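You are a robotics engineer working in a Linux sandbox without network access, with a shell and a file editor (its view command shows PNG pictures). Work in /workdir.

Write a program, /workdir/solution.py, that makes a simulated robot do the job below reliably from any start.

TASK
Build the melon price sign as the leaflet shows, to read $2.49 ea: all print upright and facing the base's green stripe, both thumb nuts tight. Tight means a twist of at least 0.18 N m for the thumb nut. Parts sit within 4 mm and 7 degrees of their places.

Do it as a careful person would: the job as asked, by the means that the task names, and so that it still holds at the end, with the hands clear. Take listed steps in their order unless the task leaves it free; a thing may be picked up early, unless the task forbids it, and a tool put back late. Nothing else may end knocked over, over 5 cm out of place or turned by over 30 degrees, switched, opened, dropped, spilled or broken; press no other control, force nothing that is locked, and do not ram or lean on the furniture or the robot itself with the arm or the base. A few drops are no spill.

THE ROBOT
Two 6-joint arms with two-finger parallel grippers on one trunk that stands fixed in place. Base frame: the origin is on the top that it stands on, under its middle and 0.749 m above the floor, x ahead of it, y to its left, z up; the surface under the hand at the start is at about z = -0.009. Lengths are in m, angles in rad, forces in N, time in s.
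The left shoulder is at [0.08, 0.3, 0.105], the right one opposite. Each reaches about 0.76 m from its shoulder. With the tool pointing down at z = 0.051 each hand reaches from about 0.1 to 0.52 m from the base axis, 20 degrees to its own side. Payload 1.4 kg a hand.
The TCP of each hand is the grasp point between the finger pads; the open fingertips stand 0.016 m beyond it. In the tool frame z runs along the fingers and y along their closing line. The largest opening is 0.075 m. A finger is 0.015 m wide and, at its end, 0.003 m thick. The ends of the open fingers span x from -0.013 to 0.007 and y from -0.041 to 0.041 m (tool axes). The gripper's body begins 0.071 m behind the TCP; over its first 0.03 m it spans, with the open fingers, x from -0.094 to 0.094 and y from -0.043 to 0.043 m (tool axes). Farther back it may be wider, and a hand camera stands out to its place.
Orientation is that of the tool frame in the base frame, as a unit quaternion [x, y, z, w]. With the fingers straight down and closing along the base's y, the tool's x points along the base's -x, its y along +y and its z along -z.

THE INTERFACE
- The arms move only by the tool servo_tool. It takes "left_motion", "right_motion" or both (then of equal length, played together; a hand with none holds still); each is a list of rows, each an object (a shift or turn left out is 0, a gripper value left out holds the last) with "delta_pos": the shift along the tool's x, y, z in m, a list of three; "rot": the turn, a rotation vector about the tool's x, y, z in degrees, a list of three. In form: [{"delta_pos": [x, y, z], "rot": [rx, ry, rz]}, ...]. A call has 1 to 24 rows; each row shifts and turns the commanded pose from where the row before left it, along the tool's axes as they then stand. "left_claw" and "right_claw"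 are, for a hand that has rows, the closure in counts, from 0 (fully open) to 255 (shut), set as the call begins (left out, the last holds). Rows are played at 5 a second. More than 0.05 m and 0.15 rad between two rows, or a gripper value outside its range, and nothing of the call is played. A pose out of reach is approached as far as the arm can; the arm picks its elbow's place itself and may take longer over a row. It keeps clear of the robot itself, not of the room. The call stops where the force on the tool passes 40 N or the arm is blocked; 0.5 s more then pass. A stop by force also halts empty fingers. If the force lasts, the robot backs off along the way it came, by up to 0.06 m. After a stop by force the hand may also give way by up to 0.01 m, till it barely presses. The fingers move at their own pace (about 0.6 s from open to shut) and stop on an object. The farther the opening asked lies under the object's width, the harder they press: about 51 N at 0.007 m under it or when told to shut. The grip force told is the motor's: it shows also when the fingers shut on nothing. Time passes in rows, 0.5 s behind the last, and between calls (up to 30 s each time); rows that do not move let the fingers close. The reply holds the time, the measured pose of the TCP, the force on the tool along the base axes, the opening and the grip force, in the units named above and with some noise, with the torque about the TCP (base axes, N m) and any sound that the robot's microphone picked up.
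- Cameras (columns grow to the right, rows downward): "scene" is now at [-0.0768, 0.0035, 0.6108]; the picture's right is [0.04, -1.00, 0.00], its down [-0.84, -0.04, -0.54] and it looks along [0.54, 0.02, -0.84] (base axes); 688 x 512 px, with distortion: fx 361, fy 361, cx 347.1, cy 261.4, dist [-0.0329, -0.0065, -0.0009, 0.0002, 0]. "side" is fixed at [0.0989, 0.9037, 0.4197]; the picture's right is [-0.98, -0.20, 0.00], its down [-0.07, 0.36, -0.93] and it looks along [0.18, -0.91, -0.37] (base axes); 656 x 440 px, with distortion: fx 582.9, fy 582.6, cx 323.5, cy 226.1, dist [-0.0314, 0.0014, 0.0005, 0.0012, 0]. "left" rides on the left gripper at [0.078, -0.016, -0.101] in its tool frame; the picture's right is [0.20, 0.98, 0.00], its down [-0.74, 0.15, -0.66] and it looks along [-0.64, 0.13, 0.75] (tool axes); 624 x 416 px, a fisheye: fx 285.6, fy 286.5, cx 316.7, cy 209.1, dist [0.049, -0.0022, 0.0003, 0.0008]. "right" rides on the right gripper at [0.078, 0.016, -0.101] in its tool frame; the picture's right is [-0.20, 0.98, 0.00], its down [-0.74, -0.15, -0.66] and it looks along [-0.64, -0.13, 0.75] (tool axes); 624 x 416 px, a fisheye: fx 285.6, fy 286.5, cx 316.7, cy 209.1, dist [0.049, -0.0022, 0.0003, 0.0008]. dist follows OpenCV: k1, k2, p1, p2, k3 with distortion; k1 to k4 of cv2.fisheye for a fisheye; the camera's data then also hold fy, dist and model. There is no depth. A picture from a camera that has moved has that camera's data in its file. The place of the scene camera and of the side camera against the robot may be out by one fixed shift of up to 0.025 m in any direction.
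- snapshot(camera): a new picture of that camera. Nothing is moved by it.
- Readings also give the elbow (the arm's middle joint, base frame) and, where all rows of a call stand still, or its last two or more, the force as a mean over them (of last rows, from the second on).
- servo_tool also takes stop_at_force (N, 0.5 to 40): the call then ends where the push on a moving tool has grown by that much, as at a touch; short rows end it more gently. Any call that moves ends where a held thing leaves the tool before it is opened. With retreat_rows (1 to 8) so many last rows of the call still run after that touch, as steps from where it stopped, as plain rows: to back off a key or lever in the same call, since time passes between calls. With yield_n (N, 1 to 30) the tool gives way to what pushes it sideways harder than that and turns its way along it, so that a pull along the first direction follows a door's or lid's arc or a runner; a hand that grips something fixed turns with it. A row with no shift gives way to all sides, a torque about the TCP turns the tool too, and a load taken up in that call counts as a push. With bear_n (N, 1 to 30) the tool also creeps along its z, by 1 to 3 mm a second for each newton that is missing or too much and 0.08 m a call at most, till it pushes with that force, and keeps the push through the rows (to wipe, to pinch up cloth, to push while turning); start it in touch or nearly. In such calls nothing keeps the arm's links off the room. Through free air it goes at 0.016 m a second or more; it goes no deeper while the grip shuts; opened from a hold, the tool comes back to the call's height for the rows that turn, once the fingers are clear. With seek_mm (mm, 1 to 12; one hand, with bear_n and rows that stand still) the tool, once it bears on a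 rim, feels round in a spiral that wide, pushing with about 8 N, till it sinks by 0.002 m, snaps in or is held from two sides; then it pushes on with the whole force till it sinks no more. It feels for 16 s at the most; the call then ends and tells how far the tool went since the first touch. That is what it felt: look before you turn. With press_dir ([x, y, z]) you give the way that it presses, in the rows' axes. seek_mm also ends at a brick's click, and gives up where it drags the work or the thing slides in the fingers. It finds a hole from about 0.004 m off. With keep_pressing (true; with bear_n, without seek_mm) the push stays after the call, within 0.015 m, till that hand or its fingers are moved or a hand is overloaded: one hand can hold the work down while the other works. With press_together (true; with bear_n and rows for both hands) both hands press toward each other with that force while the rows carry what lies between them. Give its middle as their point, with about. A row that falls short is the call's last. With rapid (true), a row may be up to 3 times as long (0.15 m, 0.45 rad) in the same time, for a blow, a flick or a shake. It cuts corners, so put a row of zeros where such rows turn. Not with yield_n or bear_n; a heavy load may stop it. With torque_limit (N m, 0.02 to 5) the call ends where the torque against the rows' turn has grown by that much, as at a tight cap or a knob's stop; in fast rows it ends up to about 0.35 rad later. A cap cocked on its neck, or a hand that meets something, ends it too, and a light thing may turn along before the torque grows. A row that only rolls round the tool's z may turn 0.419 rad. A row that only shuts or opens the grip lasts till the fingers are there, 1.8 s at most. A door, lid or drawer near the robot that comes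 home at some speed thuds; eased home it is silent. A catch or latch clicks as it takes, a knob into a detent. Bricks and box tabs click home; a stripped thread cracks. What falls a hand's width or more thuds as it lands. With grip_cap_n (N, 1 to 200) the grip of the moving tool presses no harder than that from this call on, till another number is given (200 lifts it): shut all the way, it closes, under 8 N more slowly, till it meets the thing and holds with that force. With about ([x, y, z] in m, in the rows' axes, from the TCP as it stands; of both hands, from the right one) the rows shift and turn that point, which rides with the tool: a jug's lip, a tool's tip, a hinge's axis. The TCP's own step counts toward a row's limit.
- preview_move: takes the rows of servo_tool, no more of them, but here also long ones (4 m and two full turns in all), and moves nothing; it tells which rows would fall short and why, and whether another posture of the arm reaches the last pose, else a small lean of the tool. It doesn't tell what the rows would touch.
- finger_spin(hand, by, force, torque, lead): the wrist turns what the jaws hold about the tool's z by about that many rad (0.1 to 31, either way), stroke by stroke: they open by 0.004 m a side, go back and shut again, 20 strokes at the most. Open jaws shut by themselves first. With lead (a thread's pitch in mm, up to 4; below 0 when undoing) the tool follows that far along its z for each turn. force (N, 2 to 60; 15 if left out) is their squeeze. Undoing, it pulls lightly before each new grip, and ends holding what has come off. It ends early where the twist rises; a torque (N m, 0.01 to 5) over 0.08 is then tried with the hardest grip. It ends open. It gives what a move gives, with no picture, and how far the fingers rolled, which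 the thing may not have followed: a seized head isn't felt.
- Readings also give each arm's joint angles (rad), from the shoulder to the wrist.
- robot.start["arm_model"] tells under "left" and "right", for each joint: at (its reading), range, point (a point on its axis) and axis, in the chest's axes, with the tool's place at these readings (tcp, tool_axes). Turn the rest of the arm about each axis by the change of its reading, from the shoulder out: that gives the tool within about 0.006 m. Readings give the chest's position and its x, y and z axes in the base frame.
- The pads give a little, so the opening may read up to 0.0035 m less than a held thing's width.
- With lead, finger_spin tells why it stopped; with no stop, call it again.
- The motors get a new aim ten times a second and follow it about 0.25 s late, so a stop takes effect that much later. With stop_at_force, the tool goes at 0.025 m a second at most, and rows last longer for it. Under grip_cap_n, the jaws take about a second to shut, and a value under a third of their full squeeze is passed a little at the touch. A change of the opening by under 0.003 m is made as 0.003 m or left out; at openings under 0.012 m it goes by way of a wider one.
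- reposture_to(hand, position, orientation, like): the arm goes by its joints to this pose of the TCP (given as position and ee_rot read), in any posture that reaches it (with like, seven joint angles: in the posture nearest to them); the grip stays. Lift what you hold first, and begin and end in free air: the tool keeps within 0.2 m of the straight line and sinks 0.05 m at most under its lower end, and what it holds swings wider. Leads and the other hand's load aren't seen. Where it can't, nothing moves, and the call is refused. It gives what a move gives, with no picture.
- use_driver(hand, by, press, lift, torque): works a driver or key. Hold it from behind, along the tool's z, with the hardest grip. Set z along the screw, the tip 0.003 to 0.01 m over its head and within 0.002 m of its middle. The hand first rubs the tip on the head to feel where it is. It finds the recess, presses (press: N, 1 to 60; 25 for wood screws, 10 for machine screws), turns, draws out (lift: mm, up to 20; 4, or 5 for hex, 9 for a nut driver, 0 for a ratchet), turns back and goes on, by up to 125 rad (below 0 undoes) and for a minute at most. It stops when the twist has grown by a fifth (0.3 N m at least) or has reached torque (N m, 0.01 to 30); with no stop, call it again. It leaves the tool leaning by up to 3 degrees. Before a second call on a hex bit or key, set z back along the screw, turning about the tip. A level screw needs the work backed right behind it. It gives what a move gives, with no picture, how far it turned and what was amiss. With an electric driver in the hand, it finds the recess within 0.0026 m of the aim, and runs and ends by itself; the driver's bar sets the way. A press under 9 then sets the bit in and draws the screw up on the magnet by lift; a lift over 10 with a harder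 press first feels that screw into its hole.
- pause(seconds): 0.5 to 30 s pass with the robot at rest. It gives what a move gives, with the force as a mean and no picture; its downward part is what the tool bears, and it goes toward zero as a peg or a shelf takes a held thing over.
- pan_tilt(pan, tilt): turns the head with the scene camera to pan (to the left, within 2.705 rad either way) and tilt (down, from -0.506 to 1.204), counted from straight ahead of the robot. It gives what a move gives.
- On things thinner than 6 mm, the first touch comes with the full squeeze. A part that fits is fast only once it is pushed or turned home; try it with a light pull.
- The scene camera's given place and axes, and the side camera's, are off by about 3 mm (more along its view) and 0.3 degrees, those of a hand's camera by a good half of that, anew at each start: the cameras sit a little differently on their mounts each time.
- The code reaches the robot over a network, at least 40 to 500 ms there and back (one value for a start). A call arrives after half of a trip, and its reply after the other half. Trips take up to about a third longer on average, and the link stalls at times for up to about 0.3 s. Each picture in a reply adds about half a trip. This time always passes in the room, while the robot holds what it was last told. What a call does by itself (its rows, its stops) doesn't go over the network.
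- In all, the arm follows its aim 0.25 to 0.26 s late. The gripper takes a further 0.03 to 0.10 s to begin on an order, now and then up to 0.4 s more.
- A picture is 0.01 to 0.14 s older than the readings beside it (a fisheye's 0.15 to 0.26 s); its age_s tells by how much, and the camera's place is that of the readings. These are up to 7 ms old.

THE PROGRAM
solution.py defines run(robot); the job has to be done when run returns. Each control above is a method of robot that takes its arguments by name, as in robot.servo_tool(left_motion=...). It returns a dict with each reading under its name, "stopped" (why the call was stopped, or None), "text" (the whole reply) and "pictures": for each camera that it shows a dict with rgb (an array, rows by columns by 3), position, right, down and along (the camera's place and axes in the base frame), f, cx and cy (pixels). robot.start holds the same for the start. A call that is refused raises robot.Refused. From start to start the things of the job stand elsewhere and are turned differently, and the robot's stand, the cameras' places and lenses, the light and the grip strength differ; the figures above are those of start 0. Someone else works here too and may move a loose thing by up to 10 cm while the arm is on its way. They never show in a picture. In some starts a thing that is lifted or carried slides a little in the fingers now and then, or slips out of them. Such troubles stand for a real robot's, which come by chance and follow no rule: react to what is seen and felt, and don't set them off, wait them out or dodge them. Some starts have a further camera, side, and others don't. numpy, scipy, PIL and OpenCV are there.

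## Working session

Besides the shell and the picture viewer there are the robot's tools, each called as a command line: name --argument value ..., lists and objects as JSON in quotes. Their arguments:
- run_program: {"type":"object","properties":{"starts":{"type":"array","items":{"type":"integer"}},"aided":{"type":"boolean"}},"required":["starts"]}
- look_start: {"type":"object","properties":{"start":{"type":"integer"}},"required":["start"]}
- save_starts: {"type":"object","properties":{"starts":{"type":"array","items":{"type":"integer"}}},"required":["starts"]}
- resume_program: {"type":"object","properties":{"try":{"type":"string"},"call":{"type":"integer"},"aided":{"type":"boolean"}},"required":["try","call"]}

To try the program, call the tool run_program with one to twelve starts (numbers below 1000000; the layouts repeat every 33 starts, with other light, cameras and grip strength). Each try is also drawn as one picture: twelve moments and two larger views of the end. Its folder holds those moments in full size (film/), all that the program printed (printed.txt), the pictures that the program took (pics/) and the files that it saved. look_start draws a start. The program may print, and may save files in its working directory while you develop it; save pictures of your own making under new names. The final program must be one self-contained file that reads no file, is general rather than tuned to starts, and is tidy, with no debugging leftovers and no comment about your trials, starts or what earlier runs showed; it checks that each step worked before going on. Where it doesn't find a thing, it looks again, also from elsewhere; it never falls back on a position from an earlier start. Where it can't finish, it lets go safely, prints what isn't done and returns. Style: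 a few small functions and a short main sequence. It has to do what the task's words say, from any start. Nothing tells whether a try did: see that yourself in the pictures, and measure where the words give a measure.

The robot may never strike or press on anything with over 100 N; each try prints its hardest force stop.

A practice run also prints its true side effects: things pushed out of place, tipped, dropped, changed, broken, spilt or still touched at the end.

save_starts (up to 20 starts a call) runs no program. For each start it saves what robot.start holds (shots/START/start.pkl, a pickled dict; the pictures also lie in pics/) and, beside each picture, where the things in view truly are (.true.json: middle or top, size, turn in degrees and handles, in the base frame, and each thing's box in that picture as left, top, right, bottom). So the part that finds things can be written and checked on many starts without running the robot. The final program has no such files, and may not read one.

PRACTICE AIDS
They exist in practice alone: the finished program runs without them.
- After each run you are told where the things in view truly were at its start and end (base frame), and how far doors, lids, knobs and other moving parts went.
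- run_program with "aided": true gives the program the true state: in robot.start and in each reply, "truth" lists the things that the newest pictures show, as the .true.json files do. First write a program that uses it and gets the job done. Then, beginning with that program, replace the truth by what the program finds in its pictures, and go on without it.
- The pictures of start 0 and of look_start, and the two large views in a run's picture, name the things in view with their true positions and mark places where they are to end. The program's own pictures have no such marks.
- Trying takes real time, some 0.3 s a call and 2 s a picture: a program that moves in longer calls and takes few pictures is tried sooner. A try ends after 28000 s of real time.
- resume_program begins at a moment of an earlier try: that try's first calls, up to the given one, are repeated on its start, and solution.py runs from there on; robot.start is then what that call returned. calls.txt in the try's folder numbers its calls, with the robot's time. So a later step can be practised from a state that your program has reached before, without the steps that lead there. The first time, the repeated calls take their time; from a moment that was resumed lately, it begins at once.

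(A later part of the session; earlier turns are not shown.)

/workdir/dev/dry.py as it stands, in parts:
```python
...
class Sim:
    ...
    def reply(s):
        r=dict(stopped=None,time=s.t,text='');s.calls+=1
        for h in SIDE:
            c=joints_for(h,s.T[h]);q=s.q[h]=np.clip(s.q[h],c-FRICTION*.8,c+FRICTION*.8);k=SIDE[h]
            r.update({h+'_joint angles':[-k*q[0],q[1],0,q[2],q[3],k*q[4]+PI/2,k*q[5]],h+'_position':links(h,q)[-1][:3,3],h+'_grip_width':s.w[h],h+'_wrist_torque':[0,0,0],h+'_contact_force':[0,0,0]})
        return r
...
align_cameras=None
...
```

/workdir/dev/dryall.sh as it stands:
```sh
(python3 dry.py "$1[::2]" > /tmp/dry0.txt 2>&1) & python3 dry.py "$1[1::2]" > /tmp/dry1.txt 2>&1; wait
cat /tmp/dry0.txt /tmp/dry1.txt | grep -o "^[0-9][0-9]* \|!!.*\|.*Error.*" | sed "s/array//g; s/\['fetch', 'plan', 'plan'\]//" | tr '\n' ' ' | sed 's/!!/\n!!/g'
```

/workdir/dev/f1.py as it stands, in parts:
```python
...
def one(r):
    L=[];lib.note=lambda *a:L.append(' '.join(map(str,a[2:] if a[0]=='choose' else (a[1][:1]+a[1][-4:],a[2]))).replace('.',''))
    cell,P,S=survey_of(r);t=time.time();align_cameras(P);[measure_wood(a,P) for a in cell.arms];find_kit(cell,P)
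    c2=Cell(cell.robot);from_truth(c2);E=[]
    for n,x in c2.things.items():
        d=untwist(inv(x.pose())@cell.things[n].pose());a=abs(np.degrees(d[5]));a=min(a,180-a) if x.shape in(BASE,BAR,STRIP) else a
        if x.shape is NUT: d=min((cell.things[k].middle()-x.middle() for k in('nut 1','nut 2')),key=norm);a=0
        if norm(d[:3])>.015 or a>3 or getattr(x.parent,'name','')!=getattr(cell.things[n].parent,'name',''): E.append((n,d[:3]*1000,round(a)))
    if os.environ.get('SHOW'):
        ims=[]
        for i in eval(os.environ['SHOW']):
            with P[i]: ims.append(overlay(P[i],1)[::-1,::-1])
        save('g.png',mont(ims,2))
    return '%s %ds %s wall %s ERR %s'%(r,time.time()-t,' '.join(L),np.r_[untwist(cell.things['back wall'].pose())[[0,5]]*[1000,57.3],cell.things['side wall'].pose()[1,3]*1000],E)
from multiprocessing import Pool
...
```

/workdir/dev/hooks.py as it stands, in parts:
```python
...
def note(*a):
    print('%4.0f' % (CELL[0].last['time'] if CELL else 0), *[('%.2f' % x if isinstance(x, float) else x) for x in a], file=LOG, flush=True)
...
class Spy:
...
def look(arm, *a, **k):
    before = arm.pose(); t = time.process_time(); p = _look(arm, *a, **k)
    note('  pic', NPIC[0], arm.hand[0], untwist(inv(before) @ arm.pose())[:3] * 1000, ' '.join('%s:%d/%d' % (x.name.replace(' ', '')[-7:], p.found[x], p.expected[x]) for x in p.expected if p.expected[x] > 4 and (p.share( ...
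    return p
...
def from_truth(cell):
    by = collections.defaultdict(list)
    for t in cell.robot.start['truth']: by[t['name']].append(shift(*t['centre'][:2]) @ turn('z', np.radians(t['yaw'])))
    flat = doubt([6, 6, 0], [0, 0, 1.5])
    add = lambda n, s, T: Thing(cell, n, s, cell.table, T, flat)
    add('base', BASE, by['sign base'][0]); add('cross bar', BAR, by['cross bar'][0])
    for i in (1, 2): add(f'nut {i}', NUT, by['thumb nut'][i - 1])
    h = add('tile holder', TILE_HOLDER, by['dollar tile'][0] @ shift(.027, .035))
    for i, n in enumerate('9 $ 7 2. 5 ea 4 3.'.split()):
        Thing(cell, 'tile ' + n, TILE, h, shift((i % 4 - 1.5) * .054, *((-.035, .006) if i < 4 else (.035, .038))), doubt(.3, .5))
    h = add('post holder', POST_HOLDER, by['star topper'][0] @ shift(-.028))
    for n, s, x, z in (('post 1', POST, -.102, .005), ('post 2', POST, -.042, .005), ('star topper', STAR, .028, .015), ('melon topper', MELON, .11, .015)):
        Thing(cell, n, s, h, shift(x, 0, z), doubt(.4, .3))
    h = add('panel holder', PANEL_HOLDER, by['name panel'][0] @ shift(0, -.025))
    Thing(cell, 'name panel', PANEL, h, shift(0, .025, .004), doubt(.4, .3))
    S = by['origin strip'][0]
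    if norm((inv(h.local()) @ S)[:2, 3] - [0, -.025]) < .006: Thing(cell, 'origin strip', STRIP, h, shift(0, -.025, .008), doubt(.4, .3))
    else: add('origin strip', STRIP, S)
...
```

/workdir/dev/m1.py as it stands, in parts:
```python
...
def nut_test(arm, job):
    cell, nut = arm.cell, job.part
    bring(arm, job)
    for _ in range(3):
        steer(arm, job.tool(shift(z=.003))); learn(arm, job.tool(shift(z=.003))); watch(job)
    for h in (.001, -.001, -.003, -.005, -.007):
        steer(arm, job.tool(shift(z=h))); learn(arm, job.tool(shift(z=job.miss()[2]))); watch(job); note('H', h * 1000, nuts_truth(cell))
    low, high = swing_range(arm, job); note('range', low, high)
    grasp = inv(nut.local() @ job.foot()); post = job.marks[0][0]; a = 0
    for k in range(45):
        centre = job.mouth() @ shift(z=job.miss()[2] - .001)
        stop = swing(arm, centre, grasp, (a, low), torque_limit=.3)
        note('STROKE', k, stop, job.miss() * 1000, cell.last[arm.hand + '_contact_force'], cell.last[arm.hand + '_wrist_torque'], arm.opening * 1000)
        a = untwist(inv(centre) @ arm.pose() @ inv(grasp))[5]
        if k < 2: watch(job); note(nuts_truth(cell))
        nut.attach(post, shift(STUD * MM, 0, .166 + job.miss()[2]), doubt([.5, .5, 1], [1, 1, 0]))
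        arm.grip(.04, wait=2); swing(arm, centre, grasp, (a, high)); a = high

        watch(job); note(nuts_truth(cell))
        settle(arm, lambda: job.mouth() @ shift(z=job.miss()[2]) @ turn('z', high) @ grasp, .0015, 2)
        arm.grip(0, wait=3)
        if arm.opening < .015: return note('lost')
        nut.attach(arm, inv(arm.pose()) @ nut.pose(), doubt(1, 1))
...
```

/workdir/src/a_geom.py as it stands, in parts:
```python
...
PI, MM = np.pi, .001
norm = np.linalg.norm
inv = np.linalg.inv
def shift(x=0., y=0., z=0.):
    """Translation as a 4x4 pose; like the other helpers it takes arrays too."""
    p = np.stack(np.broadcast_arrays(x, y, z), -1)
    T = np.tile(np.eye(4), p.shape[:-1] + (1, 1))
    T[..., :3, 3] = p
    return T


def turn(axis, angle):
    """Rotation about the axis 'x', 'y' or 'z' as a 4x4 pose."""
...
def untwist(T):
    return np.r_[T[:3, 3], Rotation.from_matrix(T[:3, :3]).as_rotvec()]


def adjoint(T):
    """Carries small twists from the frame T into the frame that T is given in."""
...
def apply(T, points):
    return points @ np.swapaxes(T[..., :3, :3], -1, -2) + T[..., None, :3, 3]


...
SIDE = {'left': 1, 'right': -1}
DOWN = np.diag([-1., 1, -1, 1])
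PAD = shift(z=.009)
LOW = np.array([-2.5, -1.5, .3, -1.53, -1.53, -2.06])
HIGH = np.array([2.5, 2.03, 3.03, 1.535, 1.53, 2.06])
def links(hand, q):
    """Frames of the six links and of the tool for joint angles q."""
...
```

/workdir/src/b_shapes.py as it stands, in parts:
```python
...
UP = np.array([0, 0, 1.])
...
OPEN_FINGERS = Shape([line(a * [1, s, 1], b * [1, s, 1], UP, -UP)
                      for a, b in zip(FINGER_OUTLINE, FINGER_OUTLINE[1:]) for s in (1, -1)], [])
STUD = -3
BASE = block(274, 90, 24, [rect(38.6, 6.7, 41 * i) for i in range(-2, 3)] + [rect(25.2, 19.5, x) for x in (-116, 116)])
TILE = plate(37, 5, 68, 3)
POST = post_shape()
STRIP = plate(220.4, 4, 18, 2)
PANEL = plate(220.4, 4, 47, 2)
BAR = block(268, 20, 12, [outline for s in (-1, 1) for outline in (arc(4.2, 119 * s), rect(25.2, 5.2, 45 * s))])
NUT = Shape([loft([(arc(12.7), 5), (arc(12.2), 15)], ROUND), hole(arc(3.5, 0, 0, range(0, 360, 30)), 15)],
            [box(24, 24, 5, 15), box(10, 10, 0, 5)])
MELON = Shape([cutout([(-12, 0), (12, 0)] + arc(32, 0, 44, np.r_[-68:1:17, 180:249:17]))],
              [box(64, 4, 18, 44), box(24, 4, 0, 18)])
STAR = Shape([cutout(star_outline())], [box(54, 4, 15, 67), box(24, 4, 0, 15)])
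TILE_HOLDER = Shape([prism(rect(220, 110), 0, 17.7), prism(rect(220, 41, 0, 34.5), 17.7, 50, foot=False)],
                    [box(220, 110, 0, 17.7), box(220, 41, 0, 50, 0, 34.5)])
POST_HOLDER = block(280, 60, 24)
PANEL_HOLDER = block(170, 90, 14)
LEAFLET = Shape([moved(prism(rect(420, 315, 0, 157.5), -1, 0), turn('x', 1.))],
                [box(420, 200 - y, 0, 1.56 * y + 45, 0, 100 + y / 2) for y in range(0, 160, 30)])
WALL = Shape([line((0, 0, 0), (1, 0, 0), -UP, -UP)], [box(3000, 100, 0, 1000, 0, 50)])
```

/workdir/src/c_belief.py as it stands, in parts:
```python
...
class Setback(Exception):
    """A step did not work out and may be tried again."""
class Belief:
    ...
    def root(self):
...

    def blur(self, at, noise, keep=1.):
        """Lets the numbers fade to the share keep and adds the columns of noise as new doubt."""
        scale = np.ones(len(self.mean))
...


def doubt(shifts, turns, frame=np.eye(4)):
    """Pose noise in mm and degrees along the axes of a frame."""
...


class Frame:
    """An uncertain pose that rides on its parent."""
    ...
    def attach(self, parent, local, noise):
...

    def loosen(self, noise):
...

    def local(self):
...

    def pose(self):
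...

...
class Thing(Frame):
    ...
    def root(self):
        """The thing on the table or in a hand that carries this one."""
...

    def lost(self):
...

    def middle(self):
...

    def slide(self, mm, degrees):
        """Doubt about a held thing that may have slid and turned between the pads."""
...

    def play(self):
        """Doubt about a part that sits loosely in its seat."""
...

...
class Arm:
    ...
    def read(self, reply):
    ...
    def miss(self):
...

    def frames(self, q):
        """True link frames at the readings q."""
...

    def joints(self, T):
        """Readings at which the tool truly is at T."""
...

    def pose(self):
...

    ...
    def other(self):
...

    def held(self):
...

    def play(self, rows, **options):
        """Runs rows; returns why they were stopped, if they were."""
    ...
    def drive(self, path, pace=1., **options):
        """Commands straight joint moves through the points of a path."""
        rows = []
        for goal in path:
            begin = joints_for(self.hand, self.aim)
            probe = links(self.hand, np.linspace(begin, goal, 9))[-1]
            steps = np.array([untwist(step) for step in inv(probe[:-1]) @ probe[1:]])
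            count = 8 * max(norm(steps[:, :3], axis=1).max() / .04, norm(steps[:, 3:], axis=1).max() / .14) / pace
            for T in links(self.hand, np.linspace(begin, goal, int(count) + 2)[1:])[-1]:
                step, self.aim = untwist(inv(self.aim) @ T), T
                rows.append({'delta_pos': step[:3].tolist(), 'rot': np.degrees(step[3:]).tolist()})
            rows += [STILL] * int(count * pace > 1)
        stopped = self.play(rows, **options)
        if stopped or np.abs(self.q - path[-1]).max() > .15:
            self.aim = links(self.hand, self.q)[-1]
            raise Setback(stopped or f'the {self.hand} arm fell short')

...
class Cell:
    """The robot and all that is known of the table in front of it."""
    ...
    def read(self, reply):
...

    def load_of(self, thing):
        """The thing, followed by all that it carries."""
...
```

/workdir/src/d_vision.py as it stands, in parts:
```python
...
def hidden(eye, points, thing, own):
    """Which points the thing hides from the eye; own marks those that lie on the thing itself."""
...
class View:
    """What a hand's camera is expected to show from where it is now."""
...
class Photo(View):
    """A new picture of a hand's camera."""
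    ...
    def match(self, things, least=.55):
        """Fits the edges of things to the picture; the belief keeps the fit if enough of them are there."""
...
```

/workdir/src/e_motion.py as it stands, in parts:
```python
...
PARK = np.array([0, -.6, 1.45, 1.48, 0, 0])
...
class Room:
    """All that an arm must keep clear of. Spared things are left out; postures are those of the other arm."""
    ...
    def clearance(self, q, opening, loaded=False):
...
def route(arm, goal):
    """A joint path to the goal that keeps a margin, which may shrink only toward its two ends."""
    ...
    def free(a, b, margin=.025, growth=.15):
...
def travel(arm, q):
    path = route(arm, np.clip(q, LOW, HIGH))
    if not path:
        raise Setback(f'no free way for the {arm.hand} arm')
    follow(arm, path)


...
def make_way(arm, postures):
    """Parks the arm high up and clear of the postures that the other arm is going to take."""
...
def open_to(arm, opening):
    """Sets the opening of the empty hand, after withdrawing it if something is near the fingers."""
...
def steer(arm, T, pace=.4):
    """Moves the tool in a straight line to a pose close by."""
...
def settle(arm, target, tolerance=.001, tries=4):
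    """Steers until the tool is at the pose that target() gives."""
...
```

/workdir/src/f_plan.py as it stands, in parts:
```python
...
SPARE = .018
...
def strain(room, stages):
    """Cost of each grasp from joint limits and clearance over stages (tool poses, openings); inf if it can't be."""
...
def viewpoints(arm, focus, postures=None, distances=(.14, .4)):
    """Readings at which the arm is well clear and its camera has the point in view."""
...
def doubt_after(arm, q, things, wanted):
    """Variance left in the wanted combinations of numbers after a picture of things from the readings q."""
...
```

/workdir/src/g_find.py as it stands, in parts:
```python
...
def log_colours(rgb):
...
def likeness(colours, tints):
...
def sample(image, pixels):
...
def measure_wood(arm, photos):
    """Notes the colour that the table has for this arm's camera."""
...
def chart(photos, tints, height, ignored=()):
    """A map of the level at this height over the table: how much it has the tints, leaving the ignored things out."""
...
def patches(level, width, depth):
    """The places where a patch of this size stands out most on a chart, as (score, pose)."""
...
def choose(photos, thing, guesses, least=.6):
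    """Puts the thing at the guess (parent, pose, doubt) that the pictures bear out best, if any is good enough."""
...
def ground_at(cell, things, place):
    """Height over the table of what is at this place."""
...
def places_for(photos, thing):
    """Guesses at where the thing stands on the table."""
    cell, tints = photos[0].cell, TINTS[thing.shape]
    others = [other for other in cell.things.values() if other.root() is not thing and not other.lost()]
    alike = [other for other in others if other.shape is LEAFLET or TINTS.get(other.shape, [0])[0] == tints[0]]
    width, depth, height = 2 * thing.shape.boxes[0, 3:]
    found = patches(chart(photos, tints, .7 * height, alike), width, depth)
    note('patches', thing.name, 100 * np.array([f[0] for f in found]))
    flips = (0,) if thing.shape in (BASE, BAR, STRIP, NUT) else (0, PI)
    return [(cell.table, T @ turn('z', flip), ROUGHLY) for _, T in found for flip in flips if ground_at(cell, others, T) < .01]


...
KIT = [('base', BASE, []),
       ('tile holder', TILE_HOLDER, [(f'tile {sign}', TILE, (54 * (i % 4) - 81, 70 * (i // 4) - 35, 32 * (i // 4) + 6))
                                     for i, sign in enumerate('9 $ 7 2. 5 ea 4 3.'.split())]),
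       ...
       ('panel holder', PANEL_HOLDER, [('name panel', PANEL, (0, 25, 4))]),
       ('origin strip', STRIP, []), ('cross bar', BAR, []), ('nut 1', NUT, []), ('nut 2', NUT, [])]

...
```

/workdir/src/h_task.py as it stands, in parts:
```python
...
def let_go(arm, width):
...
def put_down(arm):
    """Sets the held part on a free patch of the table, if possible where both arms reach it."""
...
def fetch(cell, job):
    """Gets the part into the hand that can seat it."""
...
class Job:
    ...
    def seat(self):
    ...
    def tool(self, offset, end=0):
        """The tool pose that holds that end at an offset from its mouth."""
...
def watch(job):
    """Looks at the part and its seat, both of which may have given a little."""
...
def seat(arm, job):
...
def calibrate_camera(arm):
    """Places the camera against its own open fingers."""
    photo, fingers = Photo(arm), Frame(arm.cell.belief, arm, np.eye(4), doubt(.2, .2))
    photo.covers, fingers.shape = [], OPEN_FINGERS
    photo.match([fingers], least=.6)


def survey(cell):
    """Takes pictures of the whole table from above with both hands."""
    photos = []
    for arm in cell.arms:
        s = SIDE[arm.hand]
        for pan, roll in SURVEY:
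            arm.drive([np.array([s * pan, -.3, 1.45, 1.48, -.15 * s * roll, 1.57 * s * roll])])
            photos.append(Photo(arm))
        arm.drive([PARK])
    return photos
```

```bash
cd /workdir; ./ed <<'E'
@@ g span
def find_room
==
    sides = turn
==
def find_room(photos):
    """Finds the table's outline, the leaflet's stand, and the walls behind it and to its right."""
    cell, wood = photos[0].cell, chart(photos, [WOOD], 0)
    outlines = cv2.findContours(cv2.erode(np.uint8(wood > .4), None), cv2.RETR_EXTERNAL, cv2.CHAIN_APPROX_SIMPLE)[0]
    outline = cv2.convexHull(max(outlines, key=cv2.contourArea))
    cell.top = cv2.fillConvexPoly(np.zeros_like(wood), outline, 1)
    leaflet, found = Thing(cell, 'leaflet', LEAFLET, cell.table, AWAY, doubt(0, 0)), patches(cell.top * (1 - wood), .42, .19)
    note('patches', 'leaflet', 100 * np.array([f[0] for f in found]))
    choose(photos, leaflet, [(cell.table, T @ turn('z', flip) @ shift(0, -.095), 2 * ROUGHLY)
                             for _, T in found for flip in (0, PI)])
@@ g sub
patches(chart(photos, tints, .7
==
patches(cell.top * chart(photos, tints, .7
@@ f1.py sub
        if norm(d[:3])>.015 or
==
        if x.shape in(TILE,POST,STAR,MELON,PANEL): continue
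        if norm(d[:3])>.027 or
E
cd dev; python3 f1.py "015_*" "014_start3" 014_start16 "016_start[12]" 017_start10 017_start4 | sed 's/lder//g; s/  */ /g'
```

```text
015_start0 29s lflet [46 45 45] [40 47 73 64 67 92] bbase [60 38] [95 31] t [45 45 30] [55 82 49 39 32 33] p [48 46 36] [42 88 32 39 38 32] p [65] [68 95] otrip [64] [97 67] c bar [54 40 40] [87 36 46] nut 1 [67 63] [92 90] nut 2 [63] [90] wall [ 813. -93. -686.] ERR []
015_start20 27s lflet [48 45 42] [73 93 68 80 67 41] bbase [58 44 44] [96 33 44] t [57 44 35] [45 85 31 38] p [50 46 46] [44 87 32 27 34 28] p [63 42] [68 91] otrip [63] [93 53] c bar [63 45 38] [93 39 39] nut 1 [71 63] [91 86] nut 2 [63] [86] wall [ 793. -96. -696.] ERR []
015_start29 30s lflet [49 47 44] [57 95 66 88 68 14] bbase [58 40 39] [95 38 25] t [45 41 31] [40 33 54 87] p [46 42 40] [25 28 42 91 27 28] p [64] [61 89] otrip [70] [96 44] c bar [57 41 40] [80 36 42] nut 1 [63 58] [91 86] nut 2 [58] [86] wall [ 793. -94. -671.] ERR []
015_start6 30s lflet [42 41 40] [67 76 48 48 40 40] bbase [62 41] [95 33] t [54 37 35] [54 82 36 33] p [52 38 38] [42 88 38 40 35 39] p [57 42 41] [80 93 77 92] otrip [46 32] [95] c bar [62 40 39] [95 46 41] nut 1 [70 66] [91 91] nut 2 [66] [91] wall [ 768. -95. -716.] ERR []
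015_start8 26s lflet [41 38 36] [49 53 70 91 51 53] bbase [57 45 35] [94 39 52] t [53 38 33] [56 82] p [49 36 33] [42 85] p [45 43 32] [69 90] otrip [46] [90] c bar [67 41] [94 47] nut 1 [72 53] [92 91] nut 2 [53] [91] wall [ 768. -92. -833.] ERR []
014_start3 28s lflet [41 37 36] [42 40 32 33 28 25] bbase [69] [95] t [46 35 33] [55 81 43 35] p [51 41 33] [41 84 35 41 42 41] p [52 41] [73 89] otrip [44] [92] c bar [53 38 37] [90 39 49] nut 1 [71 60] [92 93] nut 2 [71] [92] wall [-19. 2. 37.] ERR []
014_start16 26s lflet [47 39 35] [50 47 35 27 42 36] bbase [64] [98] t [49 37 33] [57 79] p [51 37 35] [50 88] p [47 41 36] [80 91] otrip [52] [90] c bar [47 37 36] [89 55 45] nut 1 [48] [95] nut 2 [22] [94] wall [-2. 0. 4.] ERR []
016_start1 29s lflet [47 41 41] [53 95 49 46 52 42] bbase [57 38 38] [98 36 34] t [53 48] [61 84 46 38] p [48 47 33] [48 88 45 39 13 14] p [68] [75 92] otrip [72] [96 62] c bar [58 40] [88 35] nut 1 [63] [89] nut 2 [33] [94] wall [ 811. -86. -695.] ERR []
016_start2 29s lflet [40 37 34] [61 53 45 37 52 35] bbase [69] [96] t [48 43 31] [58 83 29 32 33 34] p [49 47 47] [50 86 31 27 22 27] p [65] [56 86] otrip [56] [93 56] c bar [52 37] [86 45] nut 1 [70 69] [94 91] nut 2 [69] [91] wall [-91. 95. 447.] ERR []
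017_start10 28s lflet [45 41 41] [45 44 69 88 51 45] bbase [59 37] [95 39] t [56 45 35] [58 80 40 39] p [52 47 35] [43 84 38 37] p [67] [69 93] otrip [53] [92 55] c bar [64] [92] nut 1 [61 56] [87 89] nut 2 [60] [87] wall [ 811. -89. -776.] ERR []
017_start4 30s lflet [43 42 38] [45 46 61 46 38 36] bbase [74] [97] t [51 46 33] [55 83 43 39 42 44] p [53 48 48] [49 89 40 33 38 34] p [70] [64 87] otrip [52 47] [91 65 58] c bar [59 38] [93 47] nut 1 [54 44] [91 92] nut 2 [54] [91] wall [-122. 97. 456.] ERR []
```

```bash
cd /workdir; ./ed <<'E'
@@ g span
def places_for
==
KIT = 
==
def places_for(photos, thing):
    """Guesses at where the thing stands on the table."""
    cell, shape = photos[0].cell, thing.shape
    others = [other for other in cell.things.values() if other.root() is not thing and not other.lost() and other.shape in TINTS]
    alike = [other for other in others if LEAFLET in (shape, other.shape) or TINTS[other.shape][0] == TINTS[shape][0]]
    width, depth, height = (.42, .04, 0) if shape is LEAFLET else 2 * shape.boxes[0, 3:]
    found = patches(cell.top * chart(photos, TINTS[shape], .7 * height, alike), width, depth)
    note('patches', thing.name, 100 * np.array([f[0] for f in found]))
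    flips = turn('z', [0] if shape in (BASE, BAR, STRIP, NUT) else [0, PI]) @ shift(0, -depth / 2 * (shape is LEAFLET))
    return [(cell.table, T @ flip, ROUGHLY) for _, T in found for flip in flips if ground_at(cell, others, T) < .01]


def find_table(photos):
    """Marks the table on the chart; returns the corners of its outline and its four directions."""
    wood = cv2.erode(np.uint8(chart(photos, [WOOD], 0) > .4), None)
    outline = cv2.convexHull(max(cv2.findContours(wood, cv2.RETR_EXTERNAL, cv2.CHAIN_APPROX_SIMPLE)[0], key=cv2.contourArea))
    photos[0].cell.top = cv2.fillConvexPoly(np.zeros_like(wood), outline, 1)
    return GRID[outline[:, 0, 1], outline[:, 0, 0]], turn('z', np.radians(np.arange(0, 360, 90) - cv2.minAreaRect(outline)[2]))


def raise_walls(cell, corners, sides):
    """The table stands in a corner of the room, with walls behind the leaflet and to its right."""
    back = np.argmax(sides[:, :, 1] @ cell.things['leaflet'].pose()[:, 1])
    for name, side, gap in (('back wall', sides[back], .02), ('side wall', sides[back - 1], .05)):
        Thing(cell, name, WALL, cell.table, side @ shift(0, (corners @ side[:3, 1]).max() + gap), doubt(0, 0))
@@ g sub
       ('origin strip', STRIP, [])
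==
       ('leaflet', LEAFLET, []), ('origin strip', STRIP, [])
@@ g sub
    find_room(photos)
==
    outline = find_table(photos)
@@ g span
        choose(photos, thing, guesses)
==
==
        choose(photos, thing, guesses)
    raise_walls(cell, *outline)
@@ g sub
MELON: [RED, GREEN]}
==
MELON: [RED, GREEN], LEAFLET: [PALE, DARK]}
@@ f1.py sub
' '.join(L),
==
' '.join(L[8:10] if not os.environ.get('V') else L),
E
cd dev; python3 f1.py "015_*" "014_start3" 014_start16 "016_start[12]" 017_start10 017_start4 | sed 's/lder//g; s/  */ /g'
```

```text
015_start0 29s lflet [34 30 28] [54 91 60 53 50 69] wall [ 813. -93. -686.] ERR []
015_start20 29s lflet [39 28 28] [54 90 58 52 70 48] wall [ 793. -96. -696.] ERR []
015_start29 30s lflet [38 28 26] [52 91 64 42 58 43] wall [ 793. -94. -671.] ERR []
015_start6 30s lflet [38 29 28] [57 86 48 23 54 69] wall [ 768. -95. -716.] ERR []
015_start8 30s lflet [34 29 29] [56 84 52 80 54 67] wall [ 768. -92. -833.] ERR []
014_start3 30s lflet [30 30 28] [54 82 59 82 53 31] wall [ 828. -88. -899.] ERR []
014_start16 30s lflet [32 30 29] [48 92 42 46 50 81] wall [ 778. -90. -921.] ERR []
016_start1 33s lflet [34 30 27] [59 88 48 45 61 75] wall [ 811. -86. -695.] ERR []
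016_start2 35s lflet [32 32 31] [59 91 59 81 61 76] wall [ 807. -85. -915.] ERR []
017_start10 33s lflet [40 30 30] [50 87 48 67 47 36] wall [ 811. -89. -776.] ERR []
017_start4 33s lflet [31 31 30] [56 86 53 81 53 40] wall [ 762. -83. -898.] ERR []
```

```bash
cd /workdir; ./ed <<'E'
@@ g sub
LEAFLET: [PALE, DARK]}
==
LEAFLET: [PAPER]}
@@ g sub
GOLD = 
==
PAPER = (-.12, .17, 0), (.07, .07, 3)
GOLD = 
@@ g sub
[0] if shape in (BASE, BAR, STRIP, NUT) else
==
[0] if shape in (BAR, STRIP, NUT) else
@@ g span
KIT = [
==
==
# ---------------------------------------------------------------- telling front from back

def face_in(view, thing, side, pitch):
    """Pixels of a grid on the front (-1) or back (1) of the thing, and which of them are in sight."""
    width, depth, height = thing.shape.size
    z, x = np.mgrid[height - .002:.002:-pitch, .002 - width / 2:width / 2 - .002:pitch]
    points = apply(thing.pose(), np.stack([-side * x, 0 * x + side * depth / 2, z], -1))
    pixels, seen = view.pixels(points)
    for other in view.cell.things.values():
        seen &= (other is thing) | ~hidden(view.eye, points.reshape(-1, 3), other, False).reshape(seen.shape)
    return pixels, seen


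def face_views(arm, thing, sides):
    """Readings from which the arm's camera sees one of these faces, as (worth, arm, readings, side)."""
    here, choices = arm.q, viewpoints(arm, thing.middle(), None if arm.other().held() else [])
    eyes = (inv(thing.pose()) @ arm.frames(choices)[-1] @ arm.camera.local())[:, :3, 3]
    detail, views = np.abs(eyes[:, 1]) / norm(eyes, axis=1) ** 2 * np.isin(np.sign(eyes[:, 1]), sides), []
    for k in np.argsort(-detail)[:30]:
        arm.q, side = choices[k], np.sign(eyes[k, 1])
        views.append((detail[k] * face_in(View(arm), thing, side, .006)[1].mean() ** 2, arm, choices[k], side))
    arm.q = here
    return views


def read_face(cell, thing, sides=(-1, 1)):
    """Looks at a face of the thing from close by; returns which face, its colours and what of it was in sight."""
    views = [view for arm in cell.arms if not arm.held() for view in face_views(arm, thing, sides) if view[0] > .3]
    for worth, arm, q, side in sorted(views, key=first, reverse=True)[:6]:
        open_to(arm, .075)
        if arm.other().held() is not thing:
            make_way(arm.other(), [q])
        if reach(arm, q):
            photo = look(arm)
            pixels, seen = face_in(photo, thing, side, MM / 2)
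            note('FACE', thing.name, side, worth, seen.mean(), photo.share(thing))
            return side, log_colours(sample(photo.rgb, pixels)) - arm.wood, seen
    raise Setback(f'no view of the face of the {thing.name}')


def is_front(shape, colours, seen):
    if shape is BASE:
        note('stripe', likeness(colours, [GREEN])[seen].mean(), np.median(colours[15:25], (0, 1)) * 100)
        return (colours[seen][:, 0] < -.3).mean() > .1
    brightness = cv2.blur(colours[..., 2], (3, 3))
    note('ink', np.percentile((cv2.blur(brightness, (31, 1)) - brightness)[seen], 95))
    return np.percentile((cv2.blur(brightness, (31, 1)) - brightness)[seen], 95) > .08


def find_front(cell, thing):
    """The base's stripe and the strip's print decide which way round they stand."""
    side, *face = read_face(cell, thing)
    if is_front(thing.shape, *face) != (side < 0):
        thing.attach(thing.parent, thing.local() @ turn('z', PI), doubt([2, 2, 0], [0, 0, .5]))


# ---------------------------------------------------------------- surveying the table

SURVEY = [(.25, -1), (-.4, -1), (-1.05, -1), (-.5, 0), (.25, 0), (.9, 1), (.25, 1)]
KIT = [('base', BASE, []),
       ('tile holder', TILE_HOLDER, [(f'tile {sign}', TILE, (54 * (i % 4) - 81, 70 * (i // 4) - 35, 32 * (i // 4) + 6))
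                                     for i, sign in enumerate('9 $ 7 2. 5 ea 4 3.'.split())]),
       ('post holder', POST_HOLDER, [('post 1', POST, (-102, 0, 5)), ('post 2', POST, (-42, 0, 5)),
                                     ('star topper', STAR, (28, 0, 15)), ('melon topper', MELON, (110, 0, 15))]),
       ('panel holder', PANEL_HOLDER, [('name panel', PANEL, (0, 25, 4))]),
       ('leaflet', LEAFLET, []), ('origin strip', STRIP, []), ('cross bar', BAR, []), ('nut 1', NUT, []), ('nut 2', NUT, [])]


def calibrate_camera(arm):
    """Places the camera against its own open fingers."""
    photo, fingers = Photo(arm), Frame(arm.cell.belief, arm, np.eye(4), doubt(.2, .2))
    photo.covers, fingers.shape = [], OPEN_FINGERS
    photo.match([fingers], least=.6)


def survey(cell, aside=0.):
    """Takes pictures of the whole table from above with both hands."""
    photos = []
    for arm in cell.arms:
        make_way(arm, [arm.other().q])
    for arm in cell.arms:
        s = SIDE[arm.hand]
        if not arm.held():
            open_to(arm, .075)
        for pan, roll in SURVEY:
            if reach(arm, np.array([s * (pan + aside), -.3, 1.45, 1.48, -.15 * s * roll, 1.57 * s * roll])):
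                photos.append(Photo(arm))
        make_way(arm, [arm.other().q])
    return photos


def list_kit(cell):
    for name, shape, parts in KIT:
        thing = Thing(cell, name, shape, cell.table, AWAY, doubt(0, 0))
        for part_name, part_shape, place in parts:
            Thing(cell, part_name, part_shape, thing, shift(*np.multiply(place, MM)), doubt(.4, .4))
    cell.things['origin strip'].homes = [(cell.things['panel holder'], shift(0, -.025, .008), doubt([2, .4, .3], .4))]


def search(cell, photos):
    """Looks in the pictures for all things that are missing or no longer where they were."""
    loose = [thing for thing in cell.things.values() if thing.parent is cell.table and thing.shape in TINTS]
    for thing in loose:
        if not thing.lost() and not choose(photos, thing, [(cell.table, thing.local(), adjoint(inv(thing.local())) @
                                                            doubt([5, 5, 0], [0, 0, 2], shift(*thing.local()[:3, 3])))], .72):
            thing.attach(cell.table, AWAY, doubt(0, 0))
    for thing in filter(Thing.lost, loose):
        thing.unread = choose(photos, thing, thing.homes + places_for(photos, thing))


def take_stock(cell, photos=()):
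    """Makes sure of where everything is; what isn't found is looked for again from other places."""
    for aside in (0, .3, -.2):
        search(cell, photos or survey(cell, aside))
        photos, missing = (), [thing.name for thing in cell.things.values() if thing.lost()]
        if not missing:
            return
    raise Setback('not found: ' + ', '.join(missing))


def explore(cell):
    for arm in cell.arms:
        calibrate_camera(arm)
    for arm in cell.arms:
        arm.drive([np.r_[arm.q[0], .1, 1.2, 1.45, 0, 0], PARK])
    photos = survey(cell)
    align_cameras(photos)
    for arm in cell.arms:
        measure_wood(arm, photos)
    outline = find_table(photos)
    list_kit(cell)
    take_stock(cell, photos)
    raise_walls(cell, *outline)
@@ c sub
        self.name, self.shape = name, shape
==
        self.name, self.shape, self.homes, self.unread = name, shape, [], False
@@ c span
        stopped = self.play(rows, **options)
==
    def grip
==
        stopped = self.play(rows, **options)
        if stopped and 'torque_limit' in options and 'torque' in stopped:
            return False
        if stopped or np.abs(self.q - path[-1]).max() > .15:
            self.aim = links(self.hand, self.q)[-1]
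            raise Setback(stopped or f'the {self.hand} arm fell short')
        return True
@@ c sub
"""Commands straight joint moves through the points of a path."""
==
"""Commands straight joint moves through the points of a path; returns False if a torque limit ends them."""
@@ e span
def follow(arm, path):
==
def lead
==
def reach(arm, q):
    """Goes to the readings q if there is a free way; tells whether there was."""
    path = route(arm, np.clip(q, LOW, HIGH))
    if not path:
        return False
    arm.bias *= .3
    for load in filter(None, [arm.held(), arm.other().held()]):
        load.loosen(load.slide(2, 1))
    return arm.drive(path[:-1] + [np.clip(path[-1] + lead(arm, path[-1] - [arm.q, *path][-2]), LOW, HIGH)])


def travel(arm, q):
    if not reach(arm, q):
        raise Setback(f'no free way for the {arm.hand} arm')
@@ e sub
    if free(arm.q, goal):
==
    if end_gaps[1].min() < -.004:
        return []
    if free(arm.q, goal):
@@ f span
    for q in sorted(choices, key=lambda q: doubt_after
==
def point_sway
==
    return any(reach(arm, q) for q in sorted(choices, key=lambda q: doubt_after(arm, q, things, wanted))[:4])
@@ f sub
 & (q[:, 2] > .5)]
==
 & (q[:, 2] > .5) & (links(arm.hand, q)[-1][:, 2, 3] > .06)]
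@@ h span
    for _ in range(2):
        look(arm)
==
        settle(arm, lambda: part.pose() @ grasp @ standoff
==
    for _ in range(2):
        if look(arm).lacks(part) and not arm.other().held():
            raise Astray(f'the {part.name} is not where it was')
@@ h sub
raise Setback(f'the {part.name} is not between
==
raise Astray(f'the {part.name} is not between
@@ c sub
class Belief:
==
class Astray(Setback):
    """Something is not where it was thought to be."""


class Belief:
@@ d sub
    def match_loosely(
==
    def lacks(self, thing):
        return self.expected[thing] > 8 and self.share(thing) < .4

    def match_loosely(
@@ h sub
    take_hold(arm, part, grasp, width)
    for T in
==
    part.homes = [(part.parent, part.local(), 2 * part.play())]
    take_hold(arm, part, grasp, width)
    for T in
@@ h sub
for z in (0, self.depth)] * (self
==
for z in (-THREAD, 0)] * (self
@@ h sub
class Job:
==
THREAD = .005


class Job:
@@ h span
def push_home
==
def bring
==
def push_home(arm, job):
    """Pushes the part down to its seat, rocking it where it sticks; tells whether it got there."""
    angle = min(.04, .0015 / job.half)
    for rock in [np.eye(4)] + [turn(axis, s * a) for axis, a in zip('zyx', (angle, angle, .04)) for s in (1, -1)]:
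        height = job.miss()[2]
        while job.miss()[2] - height < .007 and height > -job.depth - .01:
            height = min(height, job.miss()[2]) - (.012 if height > .02 - job.depth else .004)
            steer(arm, job.tool(shift(z=height) @ rock), pace=.15)
            note('push', height * 1000, job.miss() * 1000)
            if job.long:
                watch(job)
        steer(arm, arm.pose())
        watch(job)
        if job.miss()[2] < .003 - job.depth:
            return True
    return False
@@ h sub
    job.cameras = [arm]
    watch(job)
==
    job.cameras = [arm]
    if watch(job)[0].lacks(arm.cell.things['base']):
        raise Astray('the base is not where it was')
@@ h span
    for camera in job.cameras:
        look(camera)
    note('   ..'
==
def shake
==
    photos = [look(camera) for camera in job.cameras]
    note('   ..', job.miss(-1) * 1000, job.miss(1) * 1000, arm.cell.last[arm.hand + '_contact_force'])
    return photos
@@ h span
    host = job.marks[0][0].root() if
==
def jobs_of
==
    job.part.attach(*job.place())
    job.turn = 0
    let_go(arm, arm.opening)
    if all(photo.lacks(job.part) for photo in watch(job)):
        lose(arm.cell, job)
        raise Astray(f'the {job.part.name} did not stay in its place')
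    note('SITS', job.miss(-1) * 1000, job.miss(1) * 1000)


# ---------------------------------------------------------------- tightening

STROKE_STEP = .12
TIGHT = .36


def longest_stroke(cell, nut):
    """The arm, the grasp and the angles about the stud for the longest clockwise stroke."""
    angles, strokes = np.arange(PI, -2 * PI, -STROKE_STEP), []
    for arm, tilt in itertools.product(cell.arms, np.radians(range(15, 41, 5))):
        grasp, room = shift(z=.012) @ turn('y', -tilt) @ DOWN @ inv(PAD), Room(arm, [nut], [])
        stages = [(nut.pose() @ shift(z=z - nut.local()[2, 3]) @ turn('z', angles) @ grasp, 0 * angles + .04) for z in (.154, .161)]
        cost = strain(room, stages)
        for good, run in itertools.groupby(range(len(angles)), lambda k: cost[k] < 5):
            run = list(run)
            strokes += [(min(len(run), 20) - 12 * tilt, arm, grasp, angles[run][:22])] * (good and len(run) > 4)
    if not strokes:
        raise Setback(f'no hand can turn the {nut.name}')
    return max(strokes, key=first)[1:]


def swing(arm, nut, grasp, angles, **options):
    q = arm.joints(nut.pose() @ turn('z', angles) @ grasp)
    return arm.drive(np.clip(q[1:] + lead(arm, np.diff(q, axis=0)), LOW, HIGH), **options)


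def swung(arm, nut, grasp, angles):
    """How many of the angles of a stroke the hand has passed."""
    return np.argmin(norm(arm.joints(nut.pose() @ turn('z', angles) @ grasp) - arm.q, axis=1))


def pull_tight(arm, nut, grasp, angles):
    """Turns on in small steps until the twist has been high enough twice running; tells whether it was."""
    twists = [0]
    for angle in np.arange(angles[swung(arm, nut, grasp, angles)], angles[-1], -.03):
        swing(arm, nut, shift(z=-.002) @ grasp, np.array([angle + .03, angle]))
        twists.append(arm.torque[2])
        if min(twists[-2:]) > TIGHT:
            break
    note('twists', 100 * np.array(twists))
    return min(twists[-2:]) > TIGHT


def tighten(cell, job):
    """Runs the nut down its stud stroke by stroke and pulls it tight."""
    nut, snug = job.part, False
    arm, grasp, angles = longest_stroke(cell, nut)
    note('STROKES', arm.hand, np.degrees(np.ptp(angles)), np.degrees(np.arccos(-grasp[2, 2])))
    make_way(arm.other(), arm.joints(nut.pose() @ turn('z', angles[::3]) @ grasp))
    job.cameras, start = [arm], turn('z', angles[0]) @ grasp
    approach(arm, nut, turn('z', angles[len(angles) // 2]) @ grasp, .04)
    for _ in range(80):
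        swing(arm, nut, grasp, angles[max(swung(arm, nut, grasp, angles), 1)::-1])
        watch(job)
        settle(arm, lambda: nut.pose() @ start, .0015, 2)
        close_on(arm, nut, NUT.size[0])
        snug = snug or not swing(arm, nut, shift(z=-.001) @ grasp, angles, torque_limit=.2)
        tight, snug = snug and pull_tight(arm, nut, grasp, angles), arm.torque[2] > .2
        sunk = swung(arm, nut, grasp, angles) * STROKE_STEP / (2 * PI) * MM
        note('STROKE', nut.local()[2, 3] * 1000, arm.torque[2], cell.last[arm.hand + '_contact_force'])
        nut.attach(nut.parent, shift(STUD * MM, 0, np.clip(nut.local()[2, 3] - sunk, .154, .161)), doubt(.3, [.3, .3, 0]))
        arm.grip(.04)
        if tight:
            let_go(arm, NUT.size[0])
            if job.miss()[2] > -job.depth - THREAD / 3:
                raise Setback(f'the {nut.name} binds before it is down')
            return
    raise Setback(f'the {nut.name} does not get tight')


# ---------------------------------------------------------------- the job
@@ h span
def take_hold
==
    standoff = 
==
def approach(arm, part, grasp, opening):
    """Goes to the part and closes in on it by sight, until it is between the open fingers."""
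    open_to(arm, opening)
@@ h sub
    arm.grip(0, wait=4)
==


def close_on(arm, part, width):
    arm.grip(0, wait=4)
@@ h sub
    slip = untwist(
==


def take_hold(arm, part, grasp, width):
    approach(arm, part, grasp, width + SPARE)
    close_on(arm, part, width)
    slip = untwist(
@@ h sub
    def way(self):
==
    def place(self):
        """The part's seat as (host, pose on it, doubt)."""
        host = self.marks[0][0].root() if self.long else self.marks[0][0]
        return host, inv(host.pose()) @ self.seat(), self.part.play()

    def seated(self):
        return self.part.parent is self.place()[0] and all(norm(self.miss(end) + self.depth * UP) < .0045 for end in (-1, 1))

    def way(self):
@@ h sub
MM, .012,
==
MM, .0075,
@@ h span
SURVEY = [
==
==
def lose(cell, job):
    """Gives up the part's place; it may be back where it came from, in its seat or anywhere on the table."""
    job.part.homes, job.turn = job.part.homes[:1] + [job.place()], 0
    job.part.attach(cell.table, AWAY, doubt(0, 0))


def regroup(cell, job):
    """After a setback: feels whether the part is still held, and if so draws it out of its seat."""
    arm = job.part.parent
    if arm in cell.arms:
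        arm.grip(0, wait=4)
        if arm.opening < .001:
            return lose(cell, job)
        job.part.loosen(job.part.slide(3, 3))
        look(arm)
        if norm(job.miss()[:2]) < .01 and job.miss()[2] < .008:
            steer(arm, shift(z=.012 - job.miss()[2]) @ arm.pose(), pace=.15)


def fit(cell, job):
    for thing in (cell.things['base'], job.part):
        if thing.unread and thing.shape in (BASE, STRIP) and len(cell.load_of(thing)) == 1:
            find_front(cell, thing)
        thing.unread = False
    if not job.seated():
        seat(fetch(cell, job), job)
    if job.part.shape is NUT:
        tighten(cell, job)


def persist(cell, job):
    """Fits one part, trying again after setbacks."""
    trouble = None
    for attempt in range(7):
        try:
            if trouble:
                regroup(cell, job)
                if isinstance(trouble, Astray) or attempt % 3 == 0 or any(map(Thing.lost, cell.things.values())):
                    take_stock(cell)
            return fit(cell, job)
        except Setback as setback:
            print(f'{job.part.name}: {setback}')
            note('SETBACK', setback)
            trouble = setback
    raise trouble


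def withdraw(arm):
    """Leaves the hand empty and clear of everything."""
    try:
        if arm.held():
            put_down(arm)
        make_way(arm, [arm.other().q])
    except Setback as setback:
        print(f'The {arm.hand} hand stays where it is: {setback}')


def run(robot):
    cell, jobs = Cell(robot), []
    try:
        explore(cell)
        jobs = jobs_of(cell.things)
        while jobs:
            persist(cell, jobs[0])
            del jobs[0]
        print('The sign is built.')
    except (Setback, robot.Refused) as reason:
        print(f'Not done ({reason}):', ', '.join(job.part.name for job in jobs) or 'the whole sign')
    for arm in sorted(cell.arms, key=lambda arm: not arm.held()):
        withdraw(arm)
@@ hooks.py span
def dev_survey
==
def begin
==
@@ dry.py span
    t=time.time();cell=
==
        except Setback
==
    t=time.time();cell=Cell(Sim(n));cell.read(cell.robot.start);from_truth(cell);[a.drive([PARK]) for a in cell.arms];print(n,end=' ')
    for job in jobs_of(cell.things):
        try:
            if job.part.name in('tile $','origin strip'): x=cell.things['base'] if job.part.shape is TILE else job.part;print('view %.1f'%max([v[0] for a in cell.arms for v in face_views(a,x,(-1,1))]),end=' ')
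            fit(cell,job)
@@ dry.py span
_th=take_hold
==
def push_home
==
_th=close_on
def close_on(arm,part,width): arm.cell.robot.width=width;return _th(arm,part,width)
_sw=swing
def swing(arm,nut,*a,**k): _sw(arm,nut,*a,**k);nut.rest=shift(STUD*MM,0,.154);arm.torque[2]=.5
@@ dry.py sub
    def share(s,t): return 1
==
    def share(s,t): return 1
    def lacks(s,t): return False
@@ dry.py sub
def note(*a):
==
def note(*a):
    if a[0]=='STROKES': print('%s%d/%d'%(a[1][0],a[2],a[3]),end=' ')
E
cat > dev/m3.py <<'E'
_run = run
def run(robot):
    pickle.dump(dict(robot.start), open('start.pkl', 'wb')); _init = Cell.__init__
    def init(s, r): _init(s, r); s.last = r.start; CELL[:] = [s]
    Cell.__init__ = init; _run(Spy(robot))
E
cd dev; sh dryall.sh "[0,8,5,13]"; cat /tmp/dry0.txt /tmp/dry1.txt
```

```text
0  TypeError: can't multiply sequence by non-int of type 'numpy.bool' 8  
!! tile 9 no free way for the left arm  ['fit', 'seat', 'bring', 'make_way', 'travel'] TypeError: can't multiply sequence by non-int of type 'numpy.bool' 0 view 4.3 $:l-20 2.:l-15 4:l-20 9:l-20 ea:l-20 post1:l-25 post2:l-15 view 3.4 origi:r-20 namep:r-25 cross:r-25 nut1:r-20 Traceback (most recent call last):
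  File "/workdir/dev/dry.py", line 42, in <module>
    fit(cell,job)
    ~~~^^^^^^^^^^
  File "/workdir/src/h_task.py", line 386, in fit
    tighten(cell, job)
    ~~~~~~~^^^^^^^^^^^
  File "/workdir/src/h_task.py", line 316, in tighten
    arm, grasp, angles = longest_stroke(cell, nut)
                         ~~~~~~~~~~~~~~^^^^^^^^^^^
  File "/workdir/src/h_task.py", line 285, in longest_stroke
    strokes += [(min(len(run), 20) - 12 * tilt, arm, grasp, angles[run][:22])] * (good and len(run) > 4)
               ~~~~~~~~~~~~~~~~~~~~~~~~~~~~~~~~~~~~~~~~~~~~~~~~~~~~~~~~~~~~~~~~^~~~~~~~~~~~~~~~~~~~~~~~~
TypeError: can't multiply sequence by non-int of type 'numpy.bool'
8 view 4.3 $:l-15 2.:l-20 4:r-20 9:r-30 
   !! tile 9 no free way for the left arm  ['fit', 'seat', 'bring', 'make_way', 'travel']
ea:r-30 post1:l-20 post2:r-25 view 2.8 origi:r-20 namep:r-25 cross:r-30 nut1:r-20 Traceback (most recent call last):
  File "/workdir/dev/dry.py", line 42, in <module>
    fit(cell,job)
    ~~~^^^^^^^^^^
  File "/workdir/src/h_task.py", line 386, in fit
    tighten(cell, job)
    ~~~~~~~^^^^^^^^^^^
  File "/workdir/src/h_task.py", line 316, in tighten
    arm, grasp, angles = longest_stroke(cell, nut)
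                         ~~~~~~~~~~~~~~^^^^^^^^^^^
  File "/workdir/src/h_task.py", line 285, in longest_stroke
    strokes += [(min(len(run), 20) - 12 * tilt, arm, grasp, angles[run][:22])] * (good and len(run) > 4)
               ~~~~~~~~~~~~~~~~~~~~~~~~~~~~~~~~~~~~~~~~~~~~~~~~~~~~~~~~~~~~~~~~^~~~~~~~~~~~~~~~~~~~~~~~~
TypeError: can't multiply sequence by non-int of type 'numpy.bool'
```

```bash
cd /workdir; ./ed <<'E'
@@ h sub
            strokes += [(min(len(run), 20) - 12 * tilt, arm, grasp, angles[run][:22])] * (good and len(run) > 4)
==
            if good and len(run) > 4:
                strokes.append((min(len(run), 20) - 12 * tilt, arm, grasp, angles[run][:22]))
@@ e span
    best = parks[np.argmax
==
def open_to
==
    order = np.argsort((Room(arm, postures=[]).clearance(parks, .075) < .03) - room, kind='stable')
    return any(np.abs(arm.q - q).max() < .1 or reach(arm, q) for q in parks[order])


def park_both(cell):
    """Parks the arms in whichever order they get past each other."""
    for arm in 2 * cell.arms:
        make_way(arm, [arm.other().q])
@@ e sub
        make_way(arm, [arm.other().q])
    if abs(
==
        if not make_way(arm, [arm.other().q]):
            raise Setback(f'no room to open the {arm.hand} hand')
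    if abs(
@@ e sub
    if min(Room(arm).clearance(arm.q[None], w)[0]
==
    if abs(arm.opening - opening) < .002:
        return
    if min(Room(arm).clearance(arm.q[None], w)[0]
@@ e sub
    if abs(arm.opening - opening) > .002:
        arm.grip(opening, wait=2)
==
    arm.grip(opening)
@@ g sub
    for arm in cell.arms:
        make_way(arm, [arm.other().q])
    for arm
==
    park_both(cell)
    for arm
@@ h sub
                regroup(cell, job)
==
                regroup(cell, job)
                park_both(cell)
@@ dry.py sub
            fit(cell,job)
==
            try: fit(cell,job)
            except Setback as e: print('(%s)'%str(e)[:12],end=' ');park_both(cell);fit(cell,job)
E
cd dev; time sh dryall.sh "range(33)" > /tmp/all.txt; cat /tmp/all.txt
```

```text
Still running in the background as job /tmp/bash_jobs.1000/563bb21e4719 (pid 5745).
```

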